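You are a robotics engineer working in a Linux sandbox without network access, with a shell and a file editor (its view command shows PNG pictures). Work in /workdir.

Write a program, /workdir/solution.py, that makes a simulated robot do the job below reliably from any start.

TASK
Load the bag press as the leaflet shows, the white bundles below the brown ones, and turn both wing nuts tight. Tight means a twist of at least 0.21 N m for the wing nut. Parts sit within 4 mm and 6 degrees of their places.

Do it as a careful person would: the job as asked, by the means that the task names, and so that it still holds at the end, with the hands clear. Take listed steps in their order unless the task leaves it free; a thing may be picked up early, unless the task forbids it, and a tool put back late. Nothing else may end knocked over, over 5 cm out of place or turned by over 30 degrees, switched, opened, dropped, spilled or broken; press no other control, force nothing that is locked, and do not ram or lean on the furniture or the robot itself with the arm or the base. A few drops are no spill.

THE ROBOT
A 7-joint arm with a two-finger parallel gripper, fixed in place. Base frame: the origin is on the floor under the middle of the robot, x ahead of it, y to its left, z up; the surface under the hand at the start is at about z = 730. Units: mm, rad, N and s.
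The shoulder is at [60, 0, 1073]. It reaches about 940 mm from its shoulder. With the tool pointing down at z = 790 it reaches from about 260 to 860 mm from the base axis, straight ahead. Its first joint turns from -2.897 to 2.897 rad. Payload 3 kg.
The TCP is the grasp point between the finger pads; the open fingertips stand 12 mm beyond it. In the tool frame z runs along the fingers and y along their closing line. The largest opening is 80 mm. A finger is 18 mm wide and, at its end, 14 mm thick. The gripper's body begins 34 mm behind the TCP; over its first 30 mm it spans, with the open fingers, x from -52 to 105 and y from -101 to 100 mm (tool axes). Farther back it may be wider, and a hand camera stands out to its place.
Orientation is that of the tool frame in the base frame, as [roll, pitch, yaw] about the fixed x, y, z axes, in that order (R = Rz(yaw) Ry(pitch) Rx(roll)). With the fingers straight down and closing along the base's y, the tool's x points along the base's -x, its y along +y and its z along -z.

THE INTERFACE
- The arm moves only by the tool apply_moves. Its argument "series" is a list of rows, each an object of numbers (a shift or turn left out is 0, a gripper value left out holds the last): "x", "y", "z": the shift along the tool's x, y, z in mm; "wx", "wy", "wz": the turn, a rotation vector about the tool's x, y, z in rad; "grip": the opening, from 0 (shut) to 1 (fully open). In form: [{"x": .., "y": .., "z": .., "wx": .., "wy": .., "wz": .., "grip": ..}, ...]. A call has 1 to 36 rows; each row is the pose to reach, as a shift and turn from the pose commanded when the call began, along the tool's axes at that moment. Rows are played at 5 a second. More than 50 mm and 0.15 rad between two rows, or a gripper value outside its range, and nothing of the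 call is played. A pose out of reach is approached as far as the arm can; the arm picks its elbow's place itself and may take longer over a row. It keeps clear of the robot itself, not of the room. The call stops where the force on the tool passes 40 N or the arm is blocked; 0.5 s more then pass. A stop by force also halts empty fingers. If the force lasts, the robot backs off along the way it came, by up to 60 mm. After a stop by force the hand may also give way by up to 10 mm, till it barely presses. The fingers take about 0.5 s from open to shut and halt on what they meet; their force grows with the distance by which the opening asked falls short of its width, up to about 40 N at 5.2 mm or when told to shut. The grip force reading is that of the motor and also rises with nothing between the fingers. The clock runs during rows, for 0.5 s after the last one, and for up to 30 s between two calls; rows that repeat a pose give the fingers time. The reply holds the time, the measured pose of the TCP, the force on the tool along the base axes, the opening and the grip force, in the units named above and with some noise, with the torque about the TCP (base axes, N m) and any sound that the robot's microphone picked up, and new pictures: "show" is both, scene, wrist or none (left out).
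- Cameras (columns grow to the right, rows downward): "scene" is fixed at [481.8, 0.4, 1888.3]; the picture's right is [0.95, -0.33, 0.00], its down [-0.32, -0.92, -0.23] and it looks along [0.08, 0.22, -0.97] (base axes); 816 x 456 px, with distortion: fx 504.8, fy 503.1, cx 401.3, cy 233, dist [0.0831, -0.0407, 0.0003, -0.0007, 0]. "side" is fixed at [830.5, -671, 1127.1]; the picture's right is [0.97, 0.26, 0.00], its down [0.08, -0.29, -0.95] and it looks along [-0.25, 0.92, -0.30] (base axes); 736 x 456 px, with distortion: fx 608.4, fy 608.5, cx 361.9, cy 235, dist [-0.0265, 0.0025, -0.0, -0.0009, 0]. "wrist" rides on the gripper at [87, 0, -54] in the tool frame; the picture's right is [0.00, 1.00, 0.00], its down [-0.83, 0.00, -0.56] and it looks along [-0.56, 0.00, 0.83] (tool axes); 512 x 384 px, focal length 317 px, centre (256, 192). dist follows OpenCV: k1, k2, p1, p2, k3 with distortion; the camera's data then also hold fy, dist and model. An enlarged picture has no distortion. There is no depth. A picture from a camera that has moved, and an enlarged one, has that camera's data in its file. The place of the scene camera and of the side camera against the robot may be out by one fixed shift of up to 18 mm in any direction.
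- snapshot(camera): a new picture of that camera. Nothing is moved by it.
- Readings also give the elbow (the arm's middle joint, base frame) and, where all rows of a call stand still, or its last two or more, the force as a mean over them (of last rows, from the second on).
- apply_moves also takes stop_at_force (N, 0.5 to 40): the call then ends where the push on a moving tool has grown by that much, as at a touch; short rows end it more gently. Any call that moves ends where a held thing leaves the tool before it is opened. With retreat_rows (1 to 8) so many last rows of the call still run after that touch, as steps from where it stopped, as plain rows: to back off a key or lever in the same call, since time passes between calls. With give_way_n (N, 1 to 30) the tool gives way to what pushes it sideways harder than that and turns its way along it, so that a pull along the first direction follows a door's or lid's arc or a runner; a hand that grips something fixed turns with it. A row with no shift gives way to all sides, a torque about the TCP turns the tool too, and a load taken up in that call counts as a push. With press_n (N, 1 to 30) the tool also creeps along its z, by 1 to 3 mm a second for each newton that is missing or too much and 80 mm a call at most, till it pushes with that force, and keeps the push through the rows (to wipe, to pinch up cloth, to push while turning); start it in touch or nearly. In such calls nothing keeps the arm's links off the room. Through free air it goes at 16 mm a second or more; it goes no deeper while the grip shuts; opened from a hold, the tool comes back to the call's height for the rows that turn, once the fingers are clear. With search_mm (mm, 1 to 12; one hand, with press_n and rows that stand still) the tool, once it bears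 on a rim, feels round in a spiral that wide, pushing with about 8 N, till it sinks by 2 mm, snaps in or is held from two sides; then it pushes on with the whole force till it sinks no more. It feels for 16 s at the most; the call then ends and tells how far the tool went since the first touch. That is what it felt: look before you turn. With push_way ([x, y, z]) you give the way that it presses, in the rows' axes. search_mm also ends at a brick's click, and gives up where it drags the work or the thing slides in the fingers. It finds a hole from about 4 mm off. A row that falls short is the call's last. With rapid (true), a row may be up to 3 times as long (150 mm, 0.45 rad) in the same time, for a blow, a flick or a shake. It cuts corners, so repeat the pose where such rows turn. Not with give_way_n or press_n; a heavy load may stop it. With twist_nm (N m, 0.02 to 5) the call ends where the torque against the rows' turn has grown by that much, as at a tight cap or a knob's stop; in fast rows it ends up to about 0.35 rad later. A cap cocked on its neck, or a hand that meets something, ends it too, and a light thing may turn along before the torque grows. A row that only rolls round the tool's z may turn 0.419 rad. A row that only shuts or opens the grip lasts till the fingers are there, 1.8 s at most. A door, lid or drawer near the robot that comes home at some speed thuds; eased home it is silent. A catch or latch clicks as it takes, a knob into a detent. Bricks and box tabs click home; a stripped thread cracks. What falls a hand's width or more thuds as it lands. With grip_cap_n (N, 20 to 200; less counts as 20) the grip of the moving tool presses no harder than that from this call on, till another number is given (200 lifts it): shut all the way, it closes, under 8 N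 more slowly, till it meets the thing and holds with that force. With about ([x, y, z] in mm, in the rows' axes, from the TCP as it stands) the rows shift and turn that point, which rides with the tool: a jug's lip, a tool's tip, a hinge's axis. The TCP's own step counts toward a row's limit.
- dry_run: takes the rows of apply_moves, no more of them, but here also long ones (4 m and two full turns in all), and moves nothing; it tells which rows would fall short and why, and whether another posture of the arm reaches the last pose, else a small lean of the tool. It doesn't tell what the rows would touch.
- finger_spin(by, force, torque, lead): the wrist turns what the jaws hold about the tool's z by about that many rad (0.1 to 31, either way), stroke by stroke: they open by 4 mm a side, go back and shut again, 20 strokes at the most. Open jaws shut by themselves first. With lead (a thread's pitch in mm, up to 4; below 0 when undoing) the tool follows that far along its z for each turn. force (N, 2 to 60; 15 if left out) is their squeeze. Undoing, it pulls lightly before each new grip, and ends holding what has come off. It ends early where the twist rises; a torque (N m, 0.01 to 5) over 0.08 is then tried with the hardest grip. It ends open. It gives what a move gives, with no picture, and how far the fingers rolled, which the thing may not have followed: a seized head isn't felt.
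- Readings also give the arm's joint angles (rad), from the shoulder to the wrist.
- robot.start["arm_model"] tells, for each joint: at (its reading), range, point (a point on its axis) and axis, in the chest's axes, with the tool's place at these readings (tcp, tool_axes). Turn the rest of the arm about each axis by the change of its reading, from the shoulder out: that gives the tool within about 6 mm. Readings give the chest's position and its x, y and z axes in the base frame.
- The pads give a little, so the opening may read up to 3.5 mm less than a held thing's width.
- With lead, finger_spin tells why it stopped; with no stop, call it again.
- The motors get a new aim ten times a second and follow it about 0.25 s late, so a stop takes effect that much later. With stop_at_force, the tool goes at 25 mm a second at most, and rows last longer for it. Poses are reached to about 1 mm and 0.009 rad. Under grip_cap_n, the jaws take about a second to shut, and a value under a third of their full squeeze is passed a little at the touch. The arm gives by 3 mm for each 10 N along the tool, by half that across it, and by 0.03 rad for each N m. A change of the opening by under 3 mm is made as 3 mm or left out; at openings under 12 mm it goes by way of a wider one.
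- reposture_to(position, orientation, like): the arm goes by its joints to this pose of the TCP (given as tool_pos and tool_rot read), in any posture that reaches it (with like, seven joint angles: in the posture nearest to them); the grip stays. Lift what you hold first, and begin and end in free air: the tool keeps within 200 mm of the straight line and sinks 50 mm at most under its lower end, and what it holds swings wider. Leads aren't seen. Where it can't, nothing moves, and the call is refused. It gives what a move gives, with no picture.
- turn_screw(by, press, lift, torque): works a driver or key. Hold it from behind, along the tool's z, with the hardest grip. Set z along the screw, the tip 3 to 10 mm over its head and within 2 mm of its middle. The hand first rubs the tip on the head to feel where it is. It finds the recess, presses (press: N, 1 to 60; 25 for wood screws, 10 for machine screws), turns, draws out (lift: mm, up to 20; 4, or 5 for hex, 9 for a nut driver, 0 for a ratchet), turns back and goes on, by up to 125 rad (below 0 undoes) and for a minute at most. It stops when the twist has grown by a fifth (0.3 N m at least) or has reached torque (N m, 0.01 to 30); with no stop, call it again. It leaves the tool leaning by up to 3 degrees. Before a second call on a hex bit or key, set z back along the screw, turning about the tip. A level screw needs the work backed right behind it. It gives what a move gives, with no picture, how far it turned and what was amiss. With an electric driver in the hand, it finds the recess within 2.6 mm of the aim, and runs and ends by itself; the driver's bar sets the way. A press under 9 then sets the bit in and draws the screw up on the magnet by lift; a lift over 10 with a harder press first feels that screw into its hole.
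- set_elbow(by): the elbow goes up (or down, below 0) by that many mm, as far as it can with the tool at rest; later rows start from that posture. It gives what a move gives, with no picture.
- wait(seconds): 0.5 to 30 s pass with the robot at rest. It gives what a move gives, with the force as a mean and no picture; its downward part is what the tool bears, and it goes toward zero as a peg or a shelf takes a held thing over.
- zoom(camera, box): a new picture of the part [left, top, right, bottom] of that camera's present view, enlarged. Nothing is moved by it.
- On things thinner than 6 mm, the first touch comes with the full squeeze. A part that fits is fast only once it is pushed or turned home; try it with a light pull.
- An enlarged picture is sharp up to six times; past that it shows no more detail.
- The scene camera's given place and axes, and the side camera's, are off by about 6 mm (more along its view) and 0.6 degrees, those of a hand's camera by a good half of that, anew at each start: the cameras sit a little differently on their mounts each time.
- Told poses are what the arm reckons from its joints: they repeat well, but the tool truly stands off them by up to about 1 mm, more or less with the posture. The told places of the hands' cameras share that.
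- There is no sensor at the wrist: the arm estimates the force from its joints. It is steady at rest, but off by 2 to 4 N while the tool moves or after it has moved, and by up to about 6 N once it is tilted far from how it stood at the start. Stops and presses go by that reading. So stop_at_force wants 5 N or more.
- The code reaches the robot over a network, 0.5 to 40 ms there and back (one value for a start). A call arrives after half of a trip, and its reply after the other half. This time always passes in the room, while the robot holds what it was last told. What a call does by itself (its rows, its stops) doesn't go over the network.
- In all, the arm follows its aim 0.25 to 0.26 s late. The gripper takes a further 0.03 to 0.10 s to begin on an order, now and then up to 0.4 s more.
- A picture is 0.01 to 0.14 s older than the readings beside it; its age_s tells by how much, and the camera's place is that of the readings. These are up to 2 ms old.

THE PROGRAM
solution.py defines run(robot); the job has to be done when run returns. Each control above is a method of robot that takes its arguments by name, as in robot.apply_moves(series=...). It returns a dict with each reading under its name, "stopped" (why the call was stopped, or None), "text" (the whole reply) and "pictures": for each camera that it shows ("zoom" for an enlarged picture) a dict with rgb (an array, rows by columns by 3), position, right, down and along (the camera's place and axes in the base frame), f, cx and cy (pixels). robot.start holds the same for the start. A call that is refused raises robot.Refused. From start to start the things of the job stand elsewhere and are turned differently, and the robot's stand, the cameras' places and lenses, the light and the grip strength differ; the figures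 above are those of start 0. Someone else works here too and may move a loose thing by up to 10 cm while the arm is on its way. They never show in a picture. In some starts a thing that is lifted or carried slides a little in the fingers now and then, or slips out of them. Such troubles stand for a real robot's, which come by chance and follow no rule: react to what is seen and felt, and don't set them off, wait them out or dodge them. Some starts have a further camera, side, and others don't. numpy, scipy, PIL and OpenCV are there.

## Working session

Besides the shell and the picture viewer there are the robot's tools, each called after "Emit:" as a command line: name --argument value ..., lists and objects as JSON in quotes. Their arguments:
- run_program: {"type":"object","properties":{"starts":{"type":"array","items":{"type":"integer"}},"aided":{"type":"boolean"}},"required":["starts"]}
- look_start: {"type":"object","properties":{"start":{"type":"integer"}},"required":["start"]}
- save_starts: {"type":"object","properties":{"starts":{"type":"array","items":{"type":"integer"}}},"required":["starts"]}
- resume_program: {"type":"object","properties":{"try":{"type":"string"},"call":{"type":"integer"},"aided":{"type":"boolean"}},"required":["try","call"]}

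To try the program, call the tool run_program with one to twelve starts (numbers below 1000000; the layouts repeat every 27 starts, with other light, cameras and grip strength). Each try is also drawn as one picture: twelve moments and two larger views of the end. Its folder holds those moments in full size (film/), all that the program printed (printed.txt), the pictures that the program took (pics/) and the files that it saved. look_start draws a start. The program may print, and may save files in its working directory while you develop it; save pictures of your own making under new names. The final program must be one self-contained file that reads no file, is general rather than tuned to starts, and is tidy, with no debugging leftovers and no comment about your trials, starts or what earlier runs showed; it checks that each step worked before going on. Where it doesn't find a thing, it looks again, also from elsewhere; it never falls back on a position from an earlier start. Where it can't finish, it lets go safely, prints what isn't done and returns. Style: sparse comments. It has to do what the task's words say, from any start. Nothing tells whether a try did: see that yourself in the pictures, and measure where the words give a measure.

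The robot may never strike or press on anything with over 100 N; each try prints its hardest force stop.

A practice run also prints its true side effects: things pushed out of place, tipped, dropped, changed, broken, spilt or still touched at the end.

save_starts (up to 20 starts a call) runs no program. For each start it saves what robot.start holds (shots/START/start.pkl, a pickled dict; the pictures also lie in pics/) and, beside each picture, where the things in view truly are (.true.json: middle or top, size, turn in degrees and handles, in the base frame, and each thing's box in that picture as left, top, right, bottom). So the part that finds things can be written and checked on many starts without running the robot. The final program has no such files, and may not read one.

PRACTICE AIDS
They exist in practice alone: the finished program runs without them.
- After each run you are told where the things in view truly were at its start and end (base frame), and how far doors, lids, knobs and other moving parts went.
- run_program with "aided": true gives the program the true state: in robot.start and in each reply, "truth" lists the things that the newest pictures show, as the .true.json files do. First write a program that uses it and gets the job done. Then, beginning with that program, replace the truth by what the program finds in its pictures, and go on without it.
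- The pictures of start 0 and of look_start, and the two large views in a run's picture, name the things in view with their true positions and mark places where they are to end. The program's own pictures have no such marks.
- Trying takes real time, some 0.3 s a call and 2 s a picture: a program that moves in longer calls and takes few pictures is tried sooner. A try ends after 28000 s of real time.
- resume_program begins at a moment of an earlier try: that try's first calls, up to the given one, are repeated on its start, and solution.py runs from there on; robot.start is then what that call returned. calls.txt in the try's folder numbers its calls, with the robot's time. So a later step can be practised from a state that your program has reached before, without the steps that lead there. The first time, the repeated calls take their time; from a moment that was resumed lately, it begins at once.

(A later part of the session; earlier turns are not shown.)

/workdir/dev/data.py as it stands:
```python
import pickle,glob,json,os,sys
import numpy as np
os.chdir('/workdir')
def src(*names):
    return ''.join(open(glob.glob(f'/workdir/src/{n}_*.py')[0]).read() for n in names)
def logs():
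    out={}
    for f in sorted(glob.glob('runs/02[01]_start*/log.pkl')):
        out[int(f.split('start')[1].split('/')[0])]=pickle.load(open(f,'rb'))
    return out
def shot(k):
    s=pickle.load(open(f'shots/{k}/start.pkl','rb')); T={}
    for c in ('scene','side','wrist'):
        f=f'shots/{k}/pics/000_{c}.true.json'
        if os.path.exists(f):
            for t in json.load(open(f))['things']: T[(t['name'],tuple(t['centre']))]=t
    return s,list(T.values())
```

```bash
cd /workdir; ls; ls runs | tail -20; wc -l src/*; cat dev/lg; cat dev/runlog.py
```

```text
__pycache__
dev
pics
runs
shots
solution.py
src
start0
tmp
030_start1
031_start12
031_start13
031_start16
031_start25
031_start26
031_start9
032_start6
033_start27
033_start29
033_start31
033_start32
033_start34
033_start35
033_start37
033_start38
033_start41
033_start42
033_start44
033_start45
  103 src/a_core.py
  197 src/b_arm.py
  184 src/c_view.py
  101 src/d_models.py
  193 src/e_find.py
  132 src/f_room.py
  205 src/g_plan.py
   83 src/h_hand.py
  354 src/i_eyes.py
  305 src/j_job.py
 1857 total
#!/bin/bash
# lg RUN_START [pattern]
f=$(ls -d /workdir/runs/$1*/log.txt | head -1)
grep -v -e '^ *pic #' -e 'key joints' -e 'key mean' -e 'key stops so' -e 'reposture #' $f | sed 's/^ *//; s/ -> None//; s#/0.0/0.0>#>#g' | grep -E "${2:-.}" | cut -c1-${3:-170}
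exec(open('/workdir/dev/data.py').read()); exec(src('a','b','c','d','e','f'))
import re
from PIL import Image
np.set_printoptions(precision=2,suppress=True,linewidth=200)
def P(s):
    a=s.split(); return Pose(np.array(a[:3],float),Rotation.from_euler('ZYX',[float(x) for x in a[3].split('/')],degrees=True).as_matrix())
class Run:
    def __init__(s,name):
        s.dir=glob.glob(f'runs/{name}')[0]; s.lines=[l.strip() for l in open(s.dir+'/log.txt')]
        a=[l for l in s.lines if l.startswith('= adjust')][-1]; s.bed,s.mount,s.base=[P(x) for x in re.findall(r'<([^>]*)>',a.split('->')[1])]
        s.files=dict(zip([int(l.split()[1][1:]) for l in s.lines if l.startswith('pic #')],sorted((f for f in glob.glob(s.dir+'/pics/*.png') if '/000_' not in f),key=lambda f:int(f.split('/')[-1].split('_')[0]))))
        r=[l for l in s.lines if l.startswith('= register')]
        s.scene=P(re.findall(r'<([^>]*)>',r[-1].split('->')[1])[0]) if r else frame()
    def view(s,n):
        f=s.files[n]; pic=json.load(open(f[:-3]+'json')); pic['rgb']=np.array(Image.open(f).convert('RGB'))
        v=View(pic); v.raw=pic['rgb']; v.pose=s.scene@v.told if 'scene' in f else s.base@v.told@s.mount
        return v
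    def pic_before(s,i):
        while not s.lines[i].startswith('pic #'): i-=1
        return int(s.lines[i].split()[1][1:])
    def table(s):
        return s.view([int(l.split()[1][1:]) for l in s.lines if l.startswith('pic #') and 'wrist' in l][1]).table_tone()
def draw(v,pose,outline,s=1,im=None):
    if im is None: im=cv2.resize(v.raw,None,fx=s,fy=s,interpolation=cv2.INTER_CUBIC)
    for u in v.project(pose.place(outline(pose.local(v.pose.p))[0])): cv2.circle(im,tuple(int(c) for c in np.round((u+.5)*s-.5)),1,(255,0,255),-1)
    return im
def sheet(ims,cols,out='tmp/m1.png',scale=1):
    ims=[cv2.resize(i,None,fx=scale,fy=scale,interpolation=cv2.INTER_AREA) for i in ims]; ims+=[ims[0]*0]*(-len(ims)%cols)
    Image.fromarray(np.vstack([np.hstack(ims[i:i+cols]) for i in range(0,len(ims),cols)])).save(out)
```

```bash
cd /workdir; cat src/a_core* src/b_arm* src/c_view*
```

```text
"""Loads the bag press and tightens its two wing nuts. Units: mm, rad, N."""
import heapq
import math
from contextlib import suppress
from dataclasses import dataclass
from functools import cache, partial
from itertools import islice, product, takewhile
from math import pi, radians

import cv2
import numpy as np
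from scipy.optimize import least_squares
from scipy.spatial.transform import Rotation

UP = np.array([0.0, 0.0, 1.0])


class Trouble(Exception):
    """A step didn't work."""


# ---------------------------------------------------------------- geometry

def rotation(vector):
    return cv2.Rodrigues(np.asarray(vector, float))[0]


def turn_between(a, b):
    """The turn from orientation a to b, as a vector in base axes."""
    return Rotation.from_matrix(b @ a.T).as_rotvec()


def yawed(angle):
    return rotation([0, 0, angle])


def way(angle):
    return np.array([math.cos(angle), math.sin(angle), 0.0])


def heading(v):
    return math.atan2(v[1], v[0])


def wrap(angle, period=2 * pi):
    return (angle + period / 2) % period - period / 2


def length(v):
    return float(np.linalg.norm(v))


def at_height(p, z):
    return np.array([p[0], p[1], z])


def hand_at(angle, pitch=0.0):
    """Fingers down, the tool's x at this heading; a positive pitch raises the camera."""
    return yawed(angle) @ np.diag([1.0, -1.0, -1.0]) @ rotation([0, pitch, 0])


@dataclass
class Pose:
    p: np.ndarray
    R: np.ndarray

    def __matmul__(self, other):
        return Pose(self.p + self.R @ other.p, self.R @ other.R)

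    def inverse(self):
        return Pose(-self.R.T @ self.p, self.R.T)

    def place(self, points):
        return np.asarray(points, float) @ self.R.T + self.p

    def local(self, points):
        return (np.asarray(points, float) - self.p) @ self.R

    def shifted(self, by):
        return Pose(self.p + by, self.R)

    def lifted_to(self, z):
        return Pose(at_height(self.p, z), self.R)

    def nudged(self, step):
        """Shifted and turned along its own axes."""
        return self @ Pose(np.asarray(step[:3], float), rotation(step[3:]))

    def toward(self, other, part):
        return Pose(self.p + part * (other.p - self.p), rotation(part * turn_between(self.R, other.R)) @ self.R)

    def apart(self, other):
        return length(other.p - self.p), length(turn_between(self.R, other.R))

    @property
    def yaw(self):
        return heading(self.R[:, 0])


def frame(x=0.0, y=0.0, z=0.0, yaw=0.0):
    return Pose(np.array([x, y, z], float), yawed(yaw))


# ---------------------------------------------------------------- the arm

LIMB_RADIUS = 52.0


def tool_pose(reading):
    return Pose(np.array(reading["tool_pos"], float), Rotation.from_euler("xyz", reading["tool_rot"]).as_matrix())


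class Chain:
    """The arm's kinematics, with the elbow kept upright."""

    def __init__(self, start):
        model = start["arm_model"]
        chest = Pose(np.array(start["chest position"], float), np.array(start["chest axes"], float).T)
        self.zero = np.array(model["at"])
        self.low, self.high = np.array(model["range"]).T
        self.points = chest.place(model["point"])
        self.axes = np.array(model["axis"]) @ chest.R.T
        self.axes /= np.linalg.norm(self.axes, axis=1, keepdims=True)
        self.tool = Pose(chest.place(model["tcp"]), chest.R @ np.array(model["tool_axes"]).T)
        self.shoulder, elbow, wrist = self.points[[0, 3, 5]]
        self.span = length(elbow - self.shoulder) + length(wrist - elbow)
        self.wrist = self.tool.local(wrist)

    def azimuth(self, p):
        return heading(p - self.shoulder)

    def radius(self, p):
        return length((p - self.shoulder)[:2])

    def polar(self, azimuth, radius, z):
        return at_height(self.shoulder + radius * way(azimuth), z)

    def forward(self, q):
        R, t = np.eye(3), np.zeros(3)
        points, axes = np.empty((7, 3)), np.empty((7, 3))
        for i, angle in enumerate(q - self.zero):
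            points[i], axes[i] = R @ self.points[i] + t, R @ self.axes[i]
            R = R @ rotation(self.axes[i] * angle)
            t = points[i] - R @ self.points[i]
        return Pose(t, R) @ self.tool, points, axes

    def limbs(self, q):
        """The middles of balls of LIMB_RADIUS that make up the wrist and the forearm."""
        _, points, axes = self.forward(q)
        offsets = np.array([(0, -15), (0, 35), (0, 80), (-70, 70), (-140, 45), (-210, 0)])
        return np.vstack([points[5] + offsets @ axes[4:6], (points[5] + points[6]) / 2])

    def roll_of(self, pose):
        """Roughly the last joint's angle at this pose."""
        z = pose.R[:, 2]
        upright = rotation(np.cross(z, -UP) * math.acos(min(1, -z[2])) / max(length(z[:2]), 1e-9)) @ pose.R
        middle = (self.low[6] + self.high[6]) / 2
        return middle + wrap(pi - heading(upright[:, 0]) + self.azimuth(pose.p) - middle)

    def slack(self, pose):
        """How much farther the arm could stretch."""
        shoulder = pose.local(self.shoulder)
        return self.span - math.hypot(length(shoulder[:2]) - length(self.wrist[:2]), shoulder[2] - self.wrist[2])

    def solve(self, pose, margin=0.1):
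        """Joint angles for the pose, or None where a joint would be nearer than margin to its stop."""
        if self.slack(pose) < 0:
            return None
        q = np.array([self.azimuth(pose.p), 0.6, 0, 1.6, 0, 0.9, self.roll_of(pose)])
        free = [0, 1, 3, 4, 5, 6]
        for _ in range(40):
            tool, points, axes = self.forward(q)
            error = np.r_[(pose.p - tool.p) / 300, turn_between(tool.R, pose.R)]
            if length(error) < 2e-3:
                inside = np.all(q > self.low + margin) and np.all(q < self.high - margin)
                return q if inside and abs(q[4]) < 1.4 else None
            J = np.c_[np.cross(axes, tool.p - points) / 300, axes][free].T
            step = np.linalg.solve(J.T @ J + 1e-3 * np.eye(6), J.T @ error)
            q[free] += step * min(1, 0.5 / length(step))
            q[3] = max(q[3], 0.4)
        return None


class Arm:
    def __init__(self, robot):
        self.robot = robot
        self.chain = Chain(robot.start)
        self.note(robot.start)
        self.aim = self.pose

    def note(self, reply):
        self.reply = reply
        self.pose = tool_pose(reply)
        self.joints = np.array(reply["joint angles"])
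        self.opening = reply["opening"]
        return reply

    def rows(self, poses):
        names = ("x", "y", "z", "wx", "wy", "wz")
        steps = [np.r_[pose.p - self.aim.p, turn_between(self.aim.R, pose.R)].reshape(2, 3) @ self.aim.R
                 for pose in poses]
        return [dict(zip(names, step.ravel().tolist())) for step in steps]

    def play(self, poses, opening=None, **options):
        """Goes through the poses; tells whether it came to the last one."""
        for first in range(0, len(poses), 18):
            part = poses[first:first + 18]
            rows = self.rows(part)
            if opening is not None:
                rows[0]["grip"] = opening / 80
            self.note(self.robot.apply_moves(series=rows, **options))
            off, askew = self.pose.apart(part[-1])
            if self.reply["stopped"] or off > 6 or askew > 0.06:
                self.aim = self.pose
                return False
            self.aim = part[-1] if options else part[-1].toward(self.pose, 0.4)
        return True

    def line(self, goal, step=40, **options):
        off, askew = self.aim.apart(goal)
        n = max(1, math.ceil(off / step), math.ceil(askew / 0.13))
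        return self.play([self.aim.toward(goal, i / n) for i in range(1, n + 1)] + [goal], **options)

    def move(self, goal, **options):
        if not self.line(goal, **options):
            raise Trouble(self.reply["stopped"] or "the arm fell short")

    def settle(self, goal):
        """Works off what is left of the way after a move."""
        self.move(goal)
        for _ in range(4):
            off, askew = self.pose.apart(goal)
            if off < 0.5 and askew < 0.004:
                return
            self.aim = self.pose.toward(self.aim, 0.3)
            self.play([goal] * 2)

    def lower(self, z, force):
        """Goes straight down to z; tells whether it got there without a touch."""
        goal = self.aim.lifted_to(z)
        reached = self.line(goal, step=20, stop_at_force=force)
        self.aim = goal.lifted_to(self.aim.p[2])
        return reached

    def roll(self, angle, sink, step, **options):
        """Turns about the tool's z and sinks along it; tells whether nothing stopped it."""
        n = math.ceil(abs(angle) / step)
        rows = [{"wz": angle * i / n, "z": sink * i / n} for i in range(1, n + 1)]
        self.note(self.robot.apply_moves(series=rows, **options))
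        self.aim = self.pose if self.reply["stopped"] or "press_n" in options else self.aim.nudged([0, 0, sink, 0, 0, angle])
        return not self.reply["stopped"]

    def grip(self, opening, **options):
        self.note(self.robot.apply_moves(series=[{"grip": opening / 80}] * 2, **options))
        return self.opening

    def travel(self, path, opening=None):
        """Follows a long path, and brings the elbow back upright where it drifts."""
        n = math.ceil((len(path) + 1) / math.ceil((len(path) + 1) / 14))
        path = path + path[-1:]
        for first in range(0, len(path), n):
            part = path[first:first + n]
            self.play(part, opening)
            if self.reply["stopped"]:
                raise Trouble(self.reply["stopped"])
            joints = self.chain.solve(part[-1], 0.02)
            if joints is not None and np.abs(joints - self.joints).max() > (0.3 if first + n < len(path) else 0.12):
                self.reposture(part[-1], joints)
        off, askew = self.pose.apart(path[-1])
        if off > 6 or askew > 0.06:
            raise Trouble("the arm fell short")

    def reposture(self, pose, joints):
        angles = Rotation.from_matrix(pose.R).as_euler("xyz")
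        try:
            self.note(self.robot.reposture_to(position=pose.p.tolist(), orientation=angles.tolist(),
                                              like=joints.tolist()))
        except self.robot.Refused:
            return
        self.aim = self.pose

    def sweep(self, start, goal):
        """Poses on an arc round the shoulder, rolling the way that the last joint allows."""
        chain = self.chain
        ends = []
        for pose in (start, goal):
            azimuth, roll = chain.azimuth(pose.p), chain.roll_of(pose)
            lean = turn_between(hand_at(pi - roll), yawed(-azimuth) @ pose.R)
            ends.append(np.r_[azimuth, chain.radius(pose.p), pose.p[2], roll, lean])

        def pose_at(s):
            azimuth, radius, z, roll, *lean = ends[0] + s * (ends[1] - ends[0])
            return Pose(chain.polar(azimuth, radius, z), yawed(azimuth) @ rotation(lean) @ hand_at(pi - roll))

        probes = [pose_at(s) for s in np.linspace(0, 1, 13)]
        gaps = np.array([a.apart(b) for a, b in zip(probes, probes[1:])])
        n = max(1, math.ceil(12 * (gaps / [42, 0.135]).max()))
        return [pose_at(i / n) for i in range(1, n + 1)]


# ---------------------------------------------------------------- pictures

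def camera_pose(picture):
    axes = np.c_[picture["right"], picture["down"], picture["along"]]
    return Pose(np.array(picture["position"], float), Rotation.from_matrix(axes).as_matrix())


def sample(image, pixels):
    return cv2.remap(image, np.asarray(pixels, np.float32), None, cv2.INTER_LINEAR, borderMode=cv2.BORDER_REPLICATE)


def ramp(x, zero, one):
    return np.clip((x - zero) / (one - zero), 0, 1)


def edge_strength(change):
    """The size of a change of colour, with hue counting more than brightness."""
    return np.linalg.norm(3 * change - 2 * change.mean(-1, keepdims=True), axis=-1)


class View:
    """A picture and its camera. Its tones are log(red/green), log(blue/green) and log(green)."""

    def __init__(self, picture):
        self.rgb = cv2.GaussianBlur(np.asarray(picture["rgb"], np.float32), (0, 0), 0.7)
        red, green, blue = cv2.split(np.log(self.rgb + 4))
        self.tones = cv2.merge([red - green, blue - green, green])
        self.pose = self.told = camera_pose(picture)
        self.focal = np.array([picture["f"], picture.get("fy", picture["f"])])
        self.middle = np.array([picture["cx"], picture["cy"]]) - 0.5
        self.radial = picture["dist"][:2] if "dist" in picture else (0, 0)
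        self.size = np.array(self.rgb.shape[1::-1])
        smooth = cv2.blur(self.rgb, (1, 5))
        self.noise = 2 * np.percentile(edge_strength(smooth[::4, 2::4] - smooth[::4, :-2:4]), 40)

    def project(self, points):
        local = self.pose.local(points)
        flat = np.clip(local[..., :2] / np.maximum(local[..., 2:], 1), -1.2, 1.2)
        r2 = (flat ** 2).sum(-1, keepdims=True)
        return flat * (1 + self.radial[0] * r2 + self.radial[1] * r2 ** 2) * self.focal + self.middle

    def holds(self, pixels, border=0):
        return np.all((pixels >= border) & (pixels <= self.size - 1 - border), axis=-1)

    def pixels_per_mm(self, point):
        return self.focal[0] / self.pose.local(point)[2]

    def table_tone(self):
        """The table is the greenest large thing in view."""
        tones = self.tones[::3, ::3].reshape(-1, 3)
        return np.median(tones[tones[:, 0] < np.percentile(tones[:, 0], 12) + 0.06], axis=0)

    def on_level(self, pixel, z):
        ray = self.pose.R @ np.r_[(pixel - self.middle) / self.focal, 1]
        return self.pose.p + ray * (z - self.pose.p[2]) / ray[2]

    def edges_near(self, pixels, normals, reach):
        """For each pixel, the offset along its normal to the likeliest edge, and how clear that is."""
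        steps = np.arange(-math.ceil(reach) - 2, math.ceil(reach) + 3)
        grid = pixels[:, None] + steps[:, None] * normals[:, None]
        along = normals[:, None, ::-1] * [1, -1]
        profile = sum(sample(self.rgb, grid + t * along) for t in (-1.5, 0, 1.5)) / 3
        slope = edge_strength(profile[:, 2:] - profile[:, :-2])
        before, here, after = slope[:, :-2], slope[:, 1:-1], slope[:, 2:]
        offsets = steps[2:-2] + np.clip(0.5 * (after - before) / np.maximum(2 * here - before - after, 1e-6), -1, 1)
        peak = np.maximum(here - self.noise, 0) * ((here >= before) & (here > after))
        clear = peak / (peak + 15)
        best = np.arange(len(pixels)), np.argmax(clear * np.exp(-(offsets / reach) ** 2), axis=1)
        return offsets[best], clear[best]


class Camera:
    """Its told pose is corrected by base, in the base frame, and by mount, in its own."""

    def __init__(self, robot, name):
        self.robot, self.name = robot, name
        self.base = self.mount = frame()

    def corrected(self, view):
        view.pose = self.base @ view.told @ self.mount
        return view

    def snapshot(self):
        return self.corrected(View(self.robot.snapshot(camera=self.name)["pictures"][self.name]))


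class HandCamera(Camera):
    def __init__(self, arm):
        super().__init__(arm.robot, "wrist")
        self.arm = arm
        self.lens = View(arm.robot.start["pictures"]["wrist"])
        self.eye = arm.pose.inverse() @ self.lens.told

    def pose_at(self, tool):
        return tool @ self.eye @ self.mount

    def zoom(self, point, radius):
        lens = self.lens
        lens.pose = self.pose_at(self.arm.pose)
        half = lens.size * np.clip(radius * lens.pixels_per_mm(point) / lens.size[1], 1 / 12, 1 / 2)
        middle = np.clip(lens.project(point), half, lens.size - half)
        box = np.r_[middle - half, middle + half].round().astype(int).tolist()
        return self.corrected(View(self.robot.zoom(camera=self.name, box=box)["pictures"]["zoom"]))


def drawn(view, outline, pose):
    """An outline's points, with their pixels and their normals in the picture."""
    points, tangents = outline(pose.local(view.pose.p))
    pixels = view.project(pose.place(points))
    ahead = view.project(pose.place(points + 0.1 * tangents)) - pixels
    return points, pixels, ahead[:, ::-1] * [1, -1] / (np.linalg.norm(ahead, axis=1, keepdims=True) + 1e-9)


def search_edges(view, outline, guesses, reach, grain):
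    """Slides each guess over the picture, up to reach mm and level; gives (score, pose) pairs, the best first."""
    scale = min(1.0, 1 / (grain * view.pixels_per_mm(guesses[0].p)))
    small = cv2.resize(view.rgb, None, fx=scale, fy=scale, interpolation=cv2.INTER_AREA)
    gx, gy = (cv2.Sobel(small, cv2.CV_32F, *d, scale=0.25) for d in ((1, 0), (0, 1)))
    slopes = [edge_strength(gx * math.cos(a) + gy * math.sin(a)) for a in np.arange(12) * pi / 12]
    n = math.ceil(reach * scale * view.pixels_per_mm(guesses[0].p))
    maps = np.array([np.pad(cv2.GaussianBlur(np.maximum(here - across, 0) / (here + 12), (0, 0), 0.8), 2 * n + 1)
                     for here, across in zip(slopes, slopes[6:] + slopes[:6])])
    windows = np.lib.stride_tricks.sliding_window_view(maps, (2 * n + 1, 2 * n + 1), axis=(1, 2))
    found = []
    for guess in guesses:
        _, pixels, normals = drawn(view, outline, guess)
        bins = np.round(np.arctan2(normals[:, 1], normals[:, 0]) * 12 / pi).astype(int) % 12
        corners = np.round((pixels + 0.5) * scale - 0.5).astype(int) + n + 1
        u, v = np.clip(corners, 0, np.array(windows.shape[2:0:-1]) - 1).T
        _, score, _, shift = cv2.minMaxLoc(windows[bins, v, u].mean(0))
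        pixel = view.project(guess.p) + (np.array(shift) - n) / scale
        found.append((score, Pose(view.on_level(pixel, guess.p[2]), guess.R)))
    return sorted(found, key=lambda pair: -pair[0])


def fit_edges(views, outline, pose_of, spread, reaches):
    """Fits an outline to the edges in the views.

    pose_of(x, view) poses it for the unknowns x, which start at 0 and are known to about spread.
    reaches are the search widths in mm, round by round. Gives x and the share of the outline that lies on an edge.
    """
    spread = np.asarray(spread, float)
    x = np.zeros(len(spread))
    share = 0.0
    for reach in reaches:
        rows = []
        for view in views:
            pose = pose_of(x, view)
            points, pixels, normals = drawn(view, outline, pose)
            seen = view.holds(pixels, 4)
            if seen.sum() < 8:
                continue
            points, pixels, normals = points[seen], pixels[seen], normals[seen]
            wide = max(1.5, reach * view.pixels_per_mm(pose.p))
            offsets, clear = view.edges_near(pixels, normals, wide)
            slopes = [((view.project(pose_of(x + 1e-3 * step, view).place(points)) - pixels) * normals).sum(1) / 1e-3
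                      for step in np.diag(spread)]
            rows.append(np.c_[np.transpose(slopes), offsets, clear, np.full(len(points), wide)])
        if not rows:
            return x, 0.0
        rows = np.vstack(rows)
        J, (offsets, clear, wide) = rows[:, :-3], rows[:, -3:].T
        step = np.zeros(len(x))
        for tolerance in (0.6, 0.4, 0.3, 0.3):
            weights = clear / (1 + ((offsets - J @ step) / (tolerance * wide)) ** 2) ** 2 / (1 + 0.3 * wide) ** 2
            step = np.linalg.solve((J.T * weights) @ J + np.eye(len(x)), (J.T * weights) @ offsets - x / spread)
        x = x + step * spread
        share = float(np.mean(ramp(clear, 0.1, 0.4) * np.exp(-((offsets - J @ step) / (0.7 * wide)) ** 2)))
    return x, share


def fit_pose(views, outline, guess, spread, reaches):
    """Refines a pose; spread holds how far it may be off along and about its own axes."""
    free = np.flatnonzero(spread)

    def pose_of(x, _=None):
        step = np.zeros(6)
        step[free] = x
        return guess.nudged(step)

    x, share = fit_edges(views, outline, pose_of, np.asarray(spread)[free], reaches)
    return pose_of(x), share
```

```bash
cd /workdir; cat src/d_models* src/e_find*
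```

```text
# ---------------------------------------------------------------- the parts
# Each has its origin under its middle. An outline gives the points and tangents of the edges that an eye sees.

TABLE = 730.0
STUD_X = 108.0
STUD_HEIGHT = 142.0
RIB_HEIGHT = 8.0
SIZES = {
    "bed": (270, 90, 14), "white bundle": (160, 54, 16), "brown bundle": (160, 54, 16), "board": (256, 56, 10),
    "beam": (256, 56, 22), "rest": (200, 60, 8), "washer": (30, 30, 4), "nut": (18, 50, 26),
    "stud": (10, 10, STUD_HEIGHT), "metal": (44, 44, 20),
}
ORDER = ("white bundle", "board", "white bundle", "board", "brown bundle", "board", "brown bundle", "beam")
WING = np.array([(7, 2.7), (12.3, 2.7), (24, 11.8), (24.8, 14.5), (24.8, 22), (23.6, 24.8), (21, 26), (17.5, 26),
                 (15, 24.3), (7, 11)])
WING_NORMALS = np.array([(b - a)[::-1] * [1, -1] / length(b - a) for a, b in zip(WING, WING[1:])])
HUB_RADIUS, HUB_HEIGHT, BORE_RADIUS = 9.0, 12.3, 5.2


def segment(a, b, gap=5.0):
    a, b = np.array(a, float), np.array(b, float)
    n = max(1, round(length(b - a) / gap))
    return a + np.outer((np.arange(n) + 0.5) / n, b - a), np.tile((b - a) / length(b - a), (n, 1))


def circle(middle, radius, n, facing=0.0, half=pi):
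    angles = facing + half * ((np.arange(n) + 0.5) * 2 / n - 1)
    cos, sin = np.cos(angles), np.sin(angles)
    return middle + radius * np.c_[cos, sin, np.zeros(n)], np.c_[-sin, cos, np.zeros(n)]


def flanks(middle, radius, bottom, top, eye, gap):
    """The two lines that bound an upright cylinder."""
    toward = eye - middle
    angle = math.acos(min(1, radius / max(length(toward[:2]), 1e-6)))
    feet = [middle + radius * way(heading(toward) + side * angle) for side in (-1, 1)]
    return [segment(at_height(foot, bottom), at_height(foot, top), gap) for foot in feet]


def joined(pieces):
    return np.vstack([piece[0] for piece in pieces]), np.vstack([piece[1] for piece in pieces])


def slab_outline(kind, eye):
    half = np.array(SIZES[kind]) / 2
    top = 2 * half[2]
    pieces = []
    for axis, side in product((0, 1), (-1, 1)):
        face_shows = side * eye[axis] > half[axis]
        ends = np.zeros((2, 3))
        ends[:, axis] = side * half[axis]
        ends[:, 1 - axis] = np.array([-1, 1]) * (half[1 - axis] - 3)
        ends[:, 2] = 0 if face_shows and kind != "board" else top
        pieces.append(segment(*ends, gap=8))
    if kind in ("board", "beam"):
        pieces += [circle(np.array([x, 0, top]), 6.2, 20) for x in (-STUD_X, STUD_X)]
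    if "bundle" in kind:
        pieces += [segment((x, -24, top), (x, 24, top), 4) for x in (-15, 15)]
    return joined(pieces)


def stud_outline(eye):
    """With the origin in the middle of the tip."""
    tip = np.zeros(3)
    return joined([circle(tip, 4, 24), circle(-1.5 * UP, 5, 16, heading(eye), 1.8), *flanks(tip, 5, -7, -1.5, eye, 1)])


def washer_outline(eye):
    return joined([circle(4 * UP, 15, 48), circle(4 * UP, 5.5, 24), circle(0 * UP, 15, 14, heading(eye), 1.2)])


def tilt_of(thing):
    return math.acos(np.clip(thing.pose.R[2, 2], -1, 1))


def inside_nut(points):
    x, y, z = np.moveaxis(np.abs(points) * [1, 1, 0] + points * UP, -1, 0)
    r = np.hypot(x, y)
    hub = (r < HUB_RADIUS - 0.2) & (r > BORE_RADIUS + 0.2) & (z > 0.2) & (z < HUB_HEIGHT - 0.2)
    depth = np.stack([y, z], -1) @ WING_NORMALS.T - (WING[:-1] * WING_NORMALS).sum(1)
    return hub | ((x < 1.5) & (y > 7) & (depth.max(-1) < -0.3))


def nut_outline(eye):
    pieces = flanks(np.zeros(3), HUB_RADIUS, 0.5, HUB_HEIGHT - 0.5, eye, 1.5)
    for z, faces_eye in ((0, eye[2] < 0), (HUB_HEIGHT, eye[2] > HUB_HEIGHT)):
        pieces.append(circle(z * UP, HUB_RADIUS, 32))
        if faces_eye:
            pieces.append(circle(z * UP, BORE_RADIUS, 20))
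    for side, face in product((-1, 1), (-1, 1)):
        for a, b, normal in zip(WING, WING[1:], WING_NORMALS):
            rim_shows = normal @ ((side * eye[1], eye[2]) - a) > 0
            if rim_shows != (face * eye[0] > 2):
                pieces.append(segment((1.6 * face, side * a[0], a[1]), (1.6 * face, side * b[0], b[1]), 1.6))
    points, tangents = joined(pieces)
    rays = eye - points
    rays /= np.linalg.norm(rays, axis=1, keepdims=True)
    seen = ~inside_nut(points[:, None] + np.arange(0, 30, 1.5)[:, None] * rays[:, None]).any(1)
    return points[seen], tangents[seen]


# ---------------------------------------------------------------- finding things by colour and size

COLOURS = {"table": (0, 0), "grey": (0.22, 0.04), "wood": (0.36, -0.24), "red": (0.95, -0.14)}
COLOUR_OF = {"bed": "grey", "white bundle": "grey", "brown bundle": "wood", "board": "wood", "rest": "wood",
             "beam": "red"}


@dataclass(eq=False)
class Thing:
    kind: str
    pose: Pose
    score: float = 1.0


def colours_of(tones):
    """The nearest of the colours, for tones taken against the table's."""
    nearest = np.argmin([np.linalg.norm(tones[..., :2] - tone, axis=-1) for tone in COLOURS.values()], axis=0)
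    return {name: nearest == i for i, name in enumerate(COLOURS)}


class Plan:
    """A view redrawn from straight above at one level, as maps of where each colour is."""

    def __init__(self, view, middle, half, level, grain):
        self.middle, self.grain, self.n = at_height(middle, level), grain, round(half / grain)
        steps = np.arange(-self.n, self.n + 1) * grain
        x, y = np.meshgrid(steps, steps)
        self.points = self.middle + np.dstack([x, y, np.zeros_like(x)])
        pixels = view.project(self.points)
        self.tones = sample(view.tones, pixels) - view.table_tone()
        self.seen = view.holds(pixels)
        self.maps = {name: np.float32(mask & self.seen) for name, mask in colours_of(self.tones).items()}

    def depth(self, mask):
        """How far each point lies within the mask."""
        return cv2.distanceTransform(np.uint8(mask), cv2.DIST_L2, 5) * self.grain

    def best(self, score, angles, count, spacing):
        """The best places for a pattern. score(mean) rates it; mean(colour, x0, x1, y0, y1) averages over a box."""
        size = (2 * self.n + 1,) * 2
        top, top_angle = np.full(size, -np.inf, np.float32), np.zeros(size, np.float32)
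        for angle in angles:
            turn = cv2.getRotationMatrix2D((self.n, self.n), math.degrees(angle), 1)
            turned = {}

            def mean(colour, x0, x1, y0, y1):
                if colour not in turned:
                    turned[colour] = cv2.warpAffine(self.maps[colour], turn, size)
                box = [2 * round((d / self.grain - 1) / 2) + 1 for d in (x1 - x0, y1 - y0)]
                shift = np.array([[1, 0, -(x0 + x1) / 2 / self.grain], [0, 1, -(y0 + y1) / 2 / self.grain]])
                return cv2.warpAffine(cv2.blur(turned[colour], box), shift, size)

            rated = cv2.warpAffine(score(mean), turn, size, flags=cv2.INTER_LINEAR | cv2.WARP_INVERSE_MAP)
            top_angle[rated > top] = angle
            top = np.maximum(top, rated)
        found = []
        for _ in range(count):
            _, value, _, (u, v) = cv2.minMaxLoc(top)
            found.append((value, Pose(self.points[v, u], yawed(float(top_angle[v, u])))))
            cv2.circle(top, (u, v), round(spacing / self.grain), -1.0, -1)
        return found


def find_slabs(view, kind, middle, half, grain, count, base=TABLE):
    x, y, height = np.array(SIZES[kind]) * [0.5, 0.5, 1]
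    colour = COLOUR_OF[kind]
    plan = Plan(view, middle, half, base + height, grain)
    if kind == "bed":
        plan.maps[colour] *= ramp(plan.tones[..., 2], 0.3, 0)
    plan.maps["goes on"] = np.maximum(plan.maps[colour], ~plan.seen)
    ends = [(x + 2, x + 12, -y, y), (-x - 12, -x - 2, -y, y)]
    sides = [(-x, x, y + 2, y + 12), (-x, x, -y - 12, -y - 2)]

    def score(mean):
        around = sum(mean("table", *box) for box in ends + sides) / 4
        return mean(colour, -x, x, -y, y) - np.maximum(*(mean("goes on", *box) for box in ends)) - 0.5 * (1 - around)

    found = plan.best(score, np.radians(np.arange(0, 180, 3)), count, 45)
    return [Thing(kind, pose.lifted_to(base), value) for value, pose in found if value > 0.45]


def find_leaflet(view, middle):
    """Its pose has the origin in the middle of its foot, and y pointing behind it."""
    def score(mean):
        beside = mean("table", 230, 260, 0, 30) + mean("table", -260, -230, 0, 30)
        return np.minimum(1 - mean("table", -205, 205, 0, 20), mean("table", -205, 205, -20, 0)) \
            + 0.25 * beside - mean("table", -200, 200, 20, 150) - 0.5

    plan = Plan(view, middle, 900, TABLE, 4)
    _, rough = plan.best(score, heading(middle) + np.radians(np.arange(-162, -17, 6)), 1, 0)[0]
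    value, pose = Plan(view, rough.p, 340, TABLE, 2).best(score, rough.yaw + np.radians(np.arange(-5, 5.5)), 1, 0)[0]
    return [Thing("leaflet", pose, value)] if value > 0.55 else []


def over(thing, points, margin):
    local = np.abs(thing.pose.local(points))
    return (local[..., 0] < SIZES[thing.kind][0] / 2 + margin) & (local[..., 1] < SIZES[thing.kind][1] / 2 + margin)


def find_metal(view, middle, half, grain, known, base=TABLE):
    """Small grey things: washers and nuts."""
    plan = Plan(view, middle, half, base + 14, grain)
    grey = np.uint8(plan.maps["grey"] * (plan.tones[..., 1] > -0.045))
    for thing in known:
        if COLOUR_OF.get(thing.kind) == "grey":
            grey[over(thing, plan.points, 6)] = 0
        if thing.kind == "leaflet":
            x, y, _ = np.moveaxis(thing.pose.local(plan.points), -1, 0)
            grey[(y > -8) & (np.abs(x) < 220 + 0.3 * y)] = 0
    grey = cv2.morphologyEx(grey, cv2.MORPH_OPEN, np.ones((round(5.5 / grain),) * 2))
    _, labels, stats, _ = cv2.connectedComponentsWithStats(grey)
    cut_off = np.unique(labels[plan.depth(np.pad(plan.seen[1:-1, 1:-1], 1)) < 8])
    grey[(stats[labels, 2:4].max(-1) * grain > 120) | np.isin(labels, cut_off)] = 0
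    rated = cv2.GaussianBlur(np.float32(grey), (0, 0), 12 / grain)
    found = []
    while True:
        _, value, _, (u, v) = cv2.minMaxLoc(rated)
        if value < 0.17:
            return found
        if value < 0.75:
            found.append(Thing("metal", frame(*plan.points[v, u, :2], base), value))
        cv2.circle(rated, (u, v), round(32 / grain), 0.0, -1)


def fit_slab(view, kind, guess):
    spread = [4, 4, 0.5, 0, 0, 0.03]
    return fit_pose([view], lambda eye: slab_outline(kind, eye), guess, spread, [5, 3.5, 2.5, 1.5, 1.2])


def refit_slab(view, kind, guess):
    """The same, with a wider search where the first fit is poor."""
    first = fit_slab(view, kind, guess)
    if first[1] > 0.6:
        return first
    guesses = [guess @ frame(yaw=radians(turn)) for turn in range(-12, 13, 2)]
    second = fit_slab(view, kind, search_edges(view, lambda eye: slab_outline(kind, eye), guesses, 16, 1.5)[0][1])
    return max(first, second, key=lambda pair: pair[1])


def find_all_slabs(view, middle, half, grain, wanted, likely):
    """Up to the wanted number of each kind, no two in one place."""
    wanted, things = dict(wanted), []
    slabs = [thing for kind, count in wanted.items() if count
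             for thing in find_slabs(view, kind, middle, half, grain, count + 4)]
    for thing in sorted(slabs, key=lambda thing: -thing.score):
        if wanted[thing.kind] and likely(thing) and not any(over(other, thing.pose.p, 10) for other in things):
            wanted[thing.kind] -= 1
            things.append(thing)
    return things


def best_fit(view, outline, guesses, reach, grain, spread, tries):
    """Searches for a small part and refines the likeliest poses; gives the best one and its share of edges."""
    found = search_edges(view, outline, guesses, reach, grain)[:tries]
    reaches = grain * np.array([3, 2.5, 2, 1.5, 1, 0.8, 0.8])
    return max((fit_pose([view], outline, pose, spread, reaches) for _, pose in found), key=lambda pair: pair[1])


def fit_stud(view, point, reach):
    return best_fit(view, stud_outline, [Pose(point, np.eye(3))], reach, 0.25, [1, 1, 0, 0, 0, 0], 1)


def fit_washer(view, point, reach, levels):
    guesses = [Pose(at_height(point, z), np.eye(3)) for z in levels]
    return best_fit(view, washer_outline, guesses, reach, 0.6, [2, 2, 0.5, 0.01, 0.01, 0], len(levels))


def fit_nut(view, point, reach, base):
    """Tries the nut lying, rolled onto a wing, leaning on both wings and standing."""
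    guesses = []
    for tilt, roll, step in ((88, 0, 10), (88, 22, 15), (88, -22, 15), (117, 0, 15), (0, 0, 10)):
        for yaw in range(0, 360 if tilt else 180, step):
            R = Rotation.from_euler("ZYZ", [yaw, tilt, roll], degrees=True).as_matrix()
            guesses.append(Pose(at_height(point, base + (10 if tilt else 13)) - 13 * R[:, 2], R))
    return best_fit(view, nut_outline, guesses, reach, 0.8, [4, 4, 4, 0.15, 0.15, 0.15], 6)


def greyness(view, thing, table_tone):
    """The share of a washer or a nut's hub that has the colour of metal."""
    ring, _ = circle(4 * UP, 10, 24) if thing.kind == "washer" else circle(6 * UP, 7, 24)
    tones = sample(view.tones, view.project(thing.pose.place(ring))[None]) - table_tone
    return colours_of(tones)["grey"].mean()


def underside(thing):
    """The height of its lowest point."""
    if thing.kind == "washer":
        return thing.pose.place(circle(0 * UP, 15, 16)[0])[:, 2].min()
    hub = [circle(z * UP, HUB_RADIUS, 24)[0] for z in (0, HUB_HEIGHT)]
    wings = [np.c_[np.full(len(WING), x), WING * [side, 1]] for x, side in product((-1.6, 1.6), (-1, 1))]
    return thing.pose.place(np.vstack(hub + wings))[:, 2].min()
```

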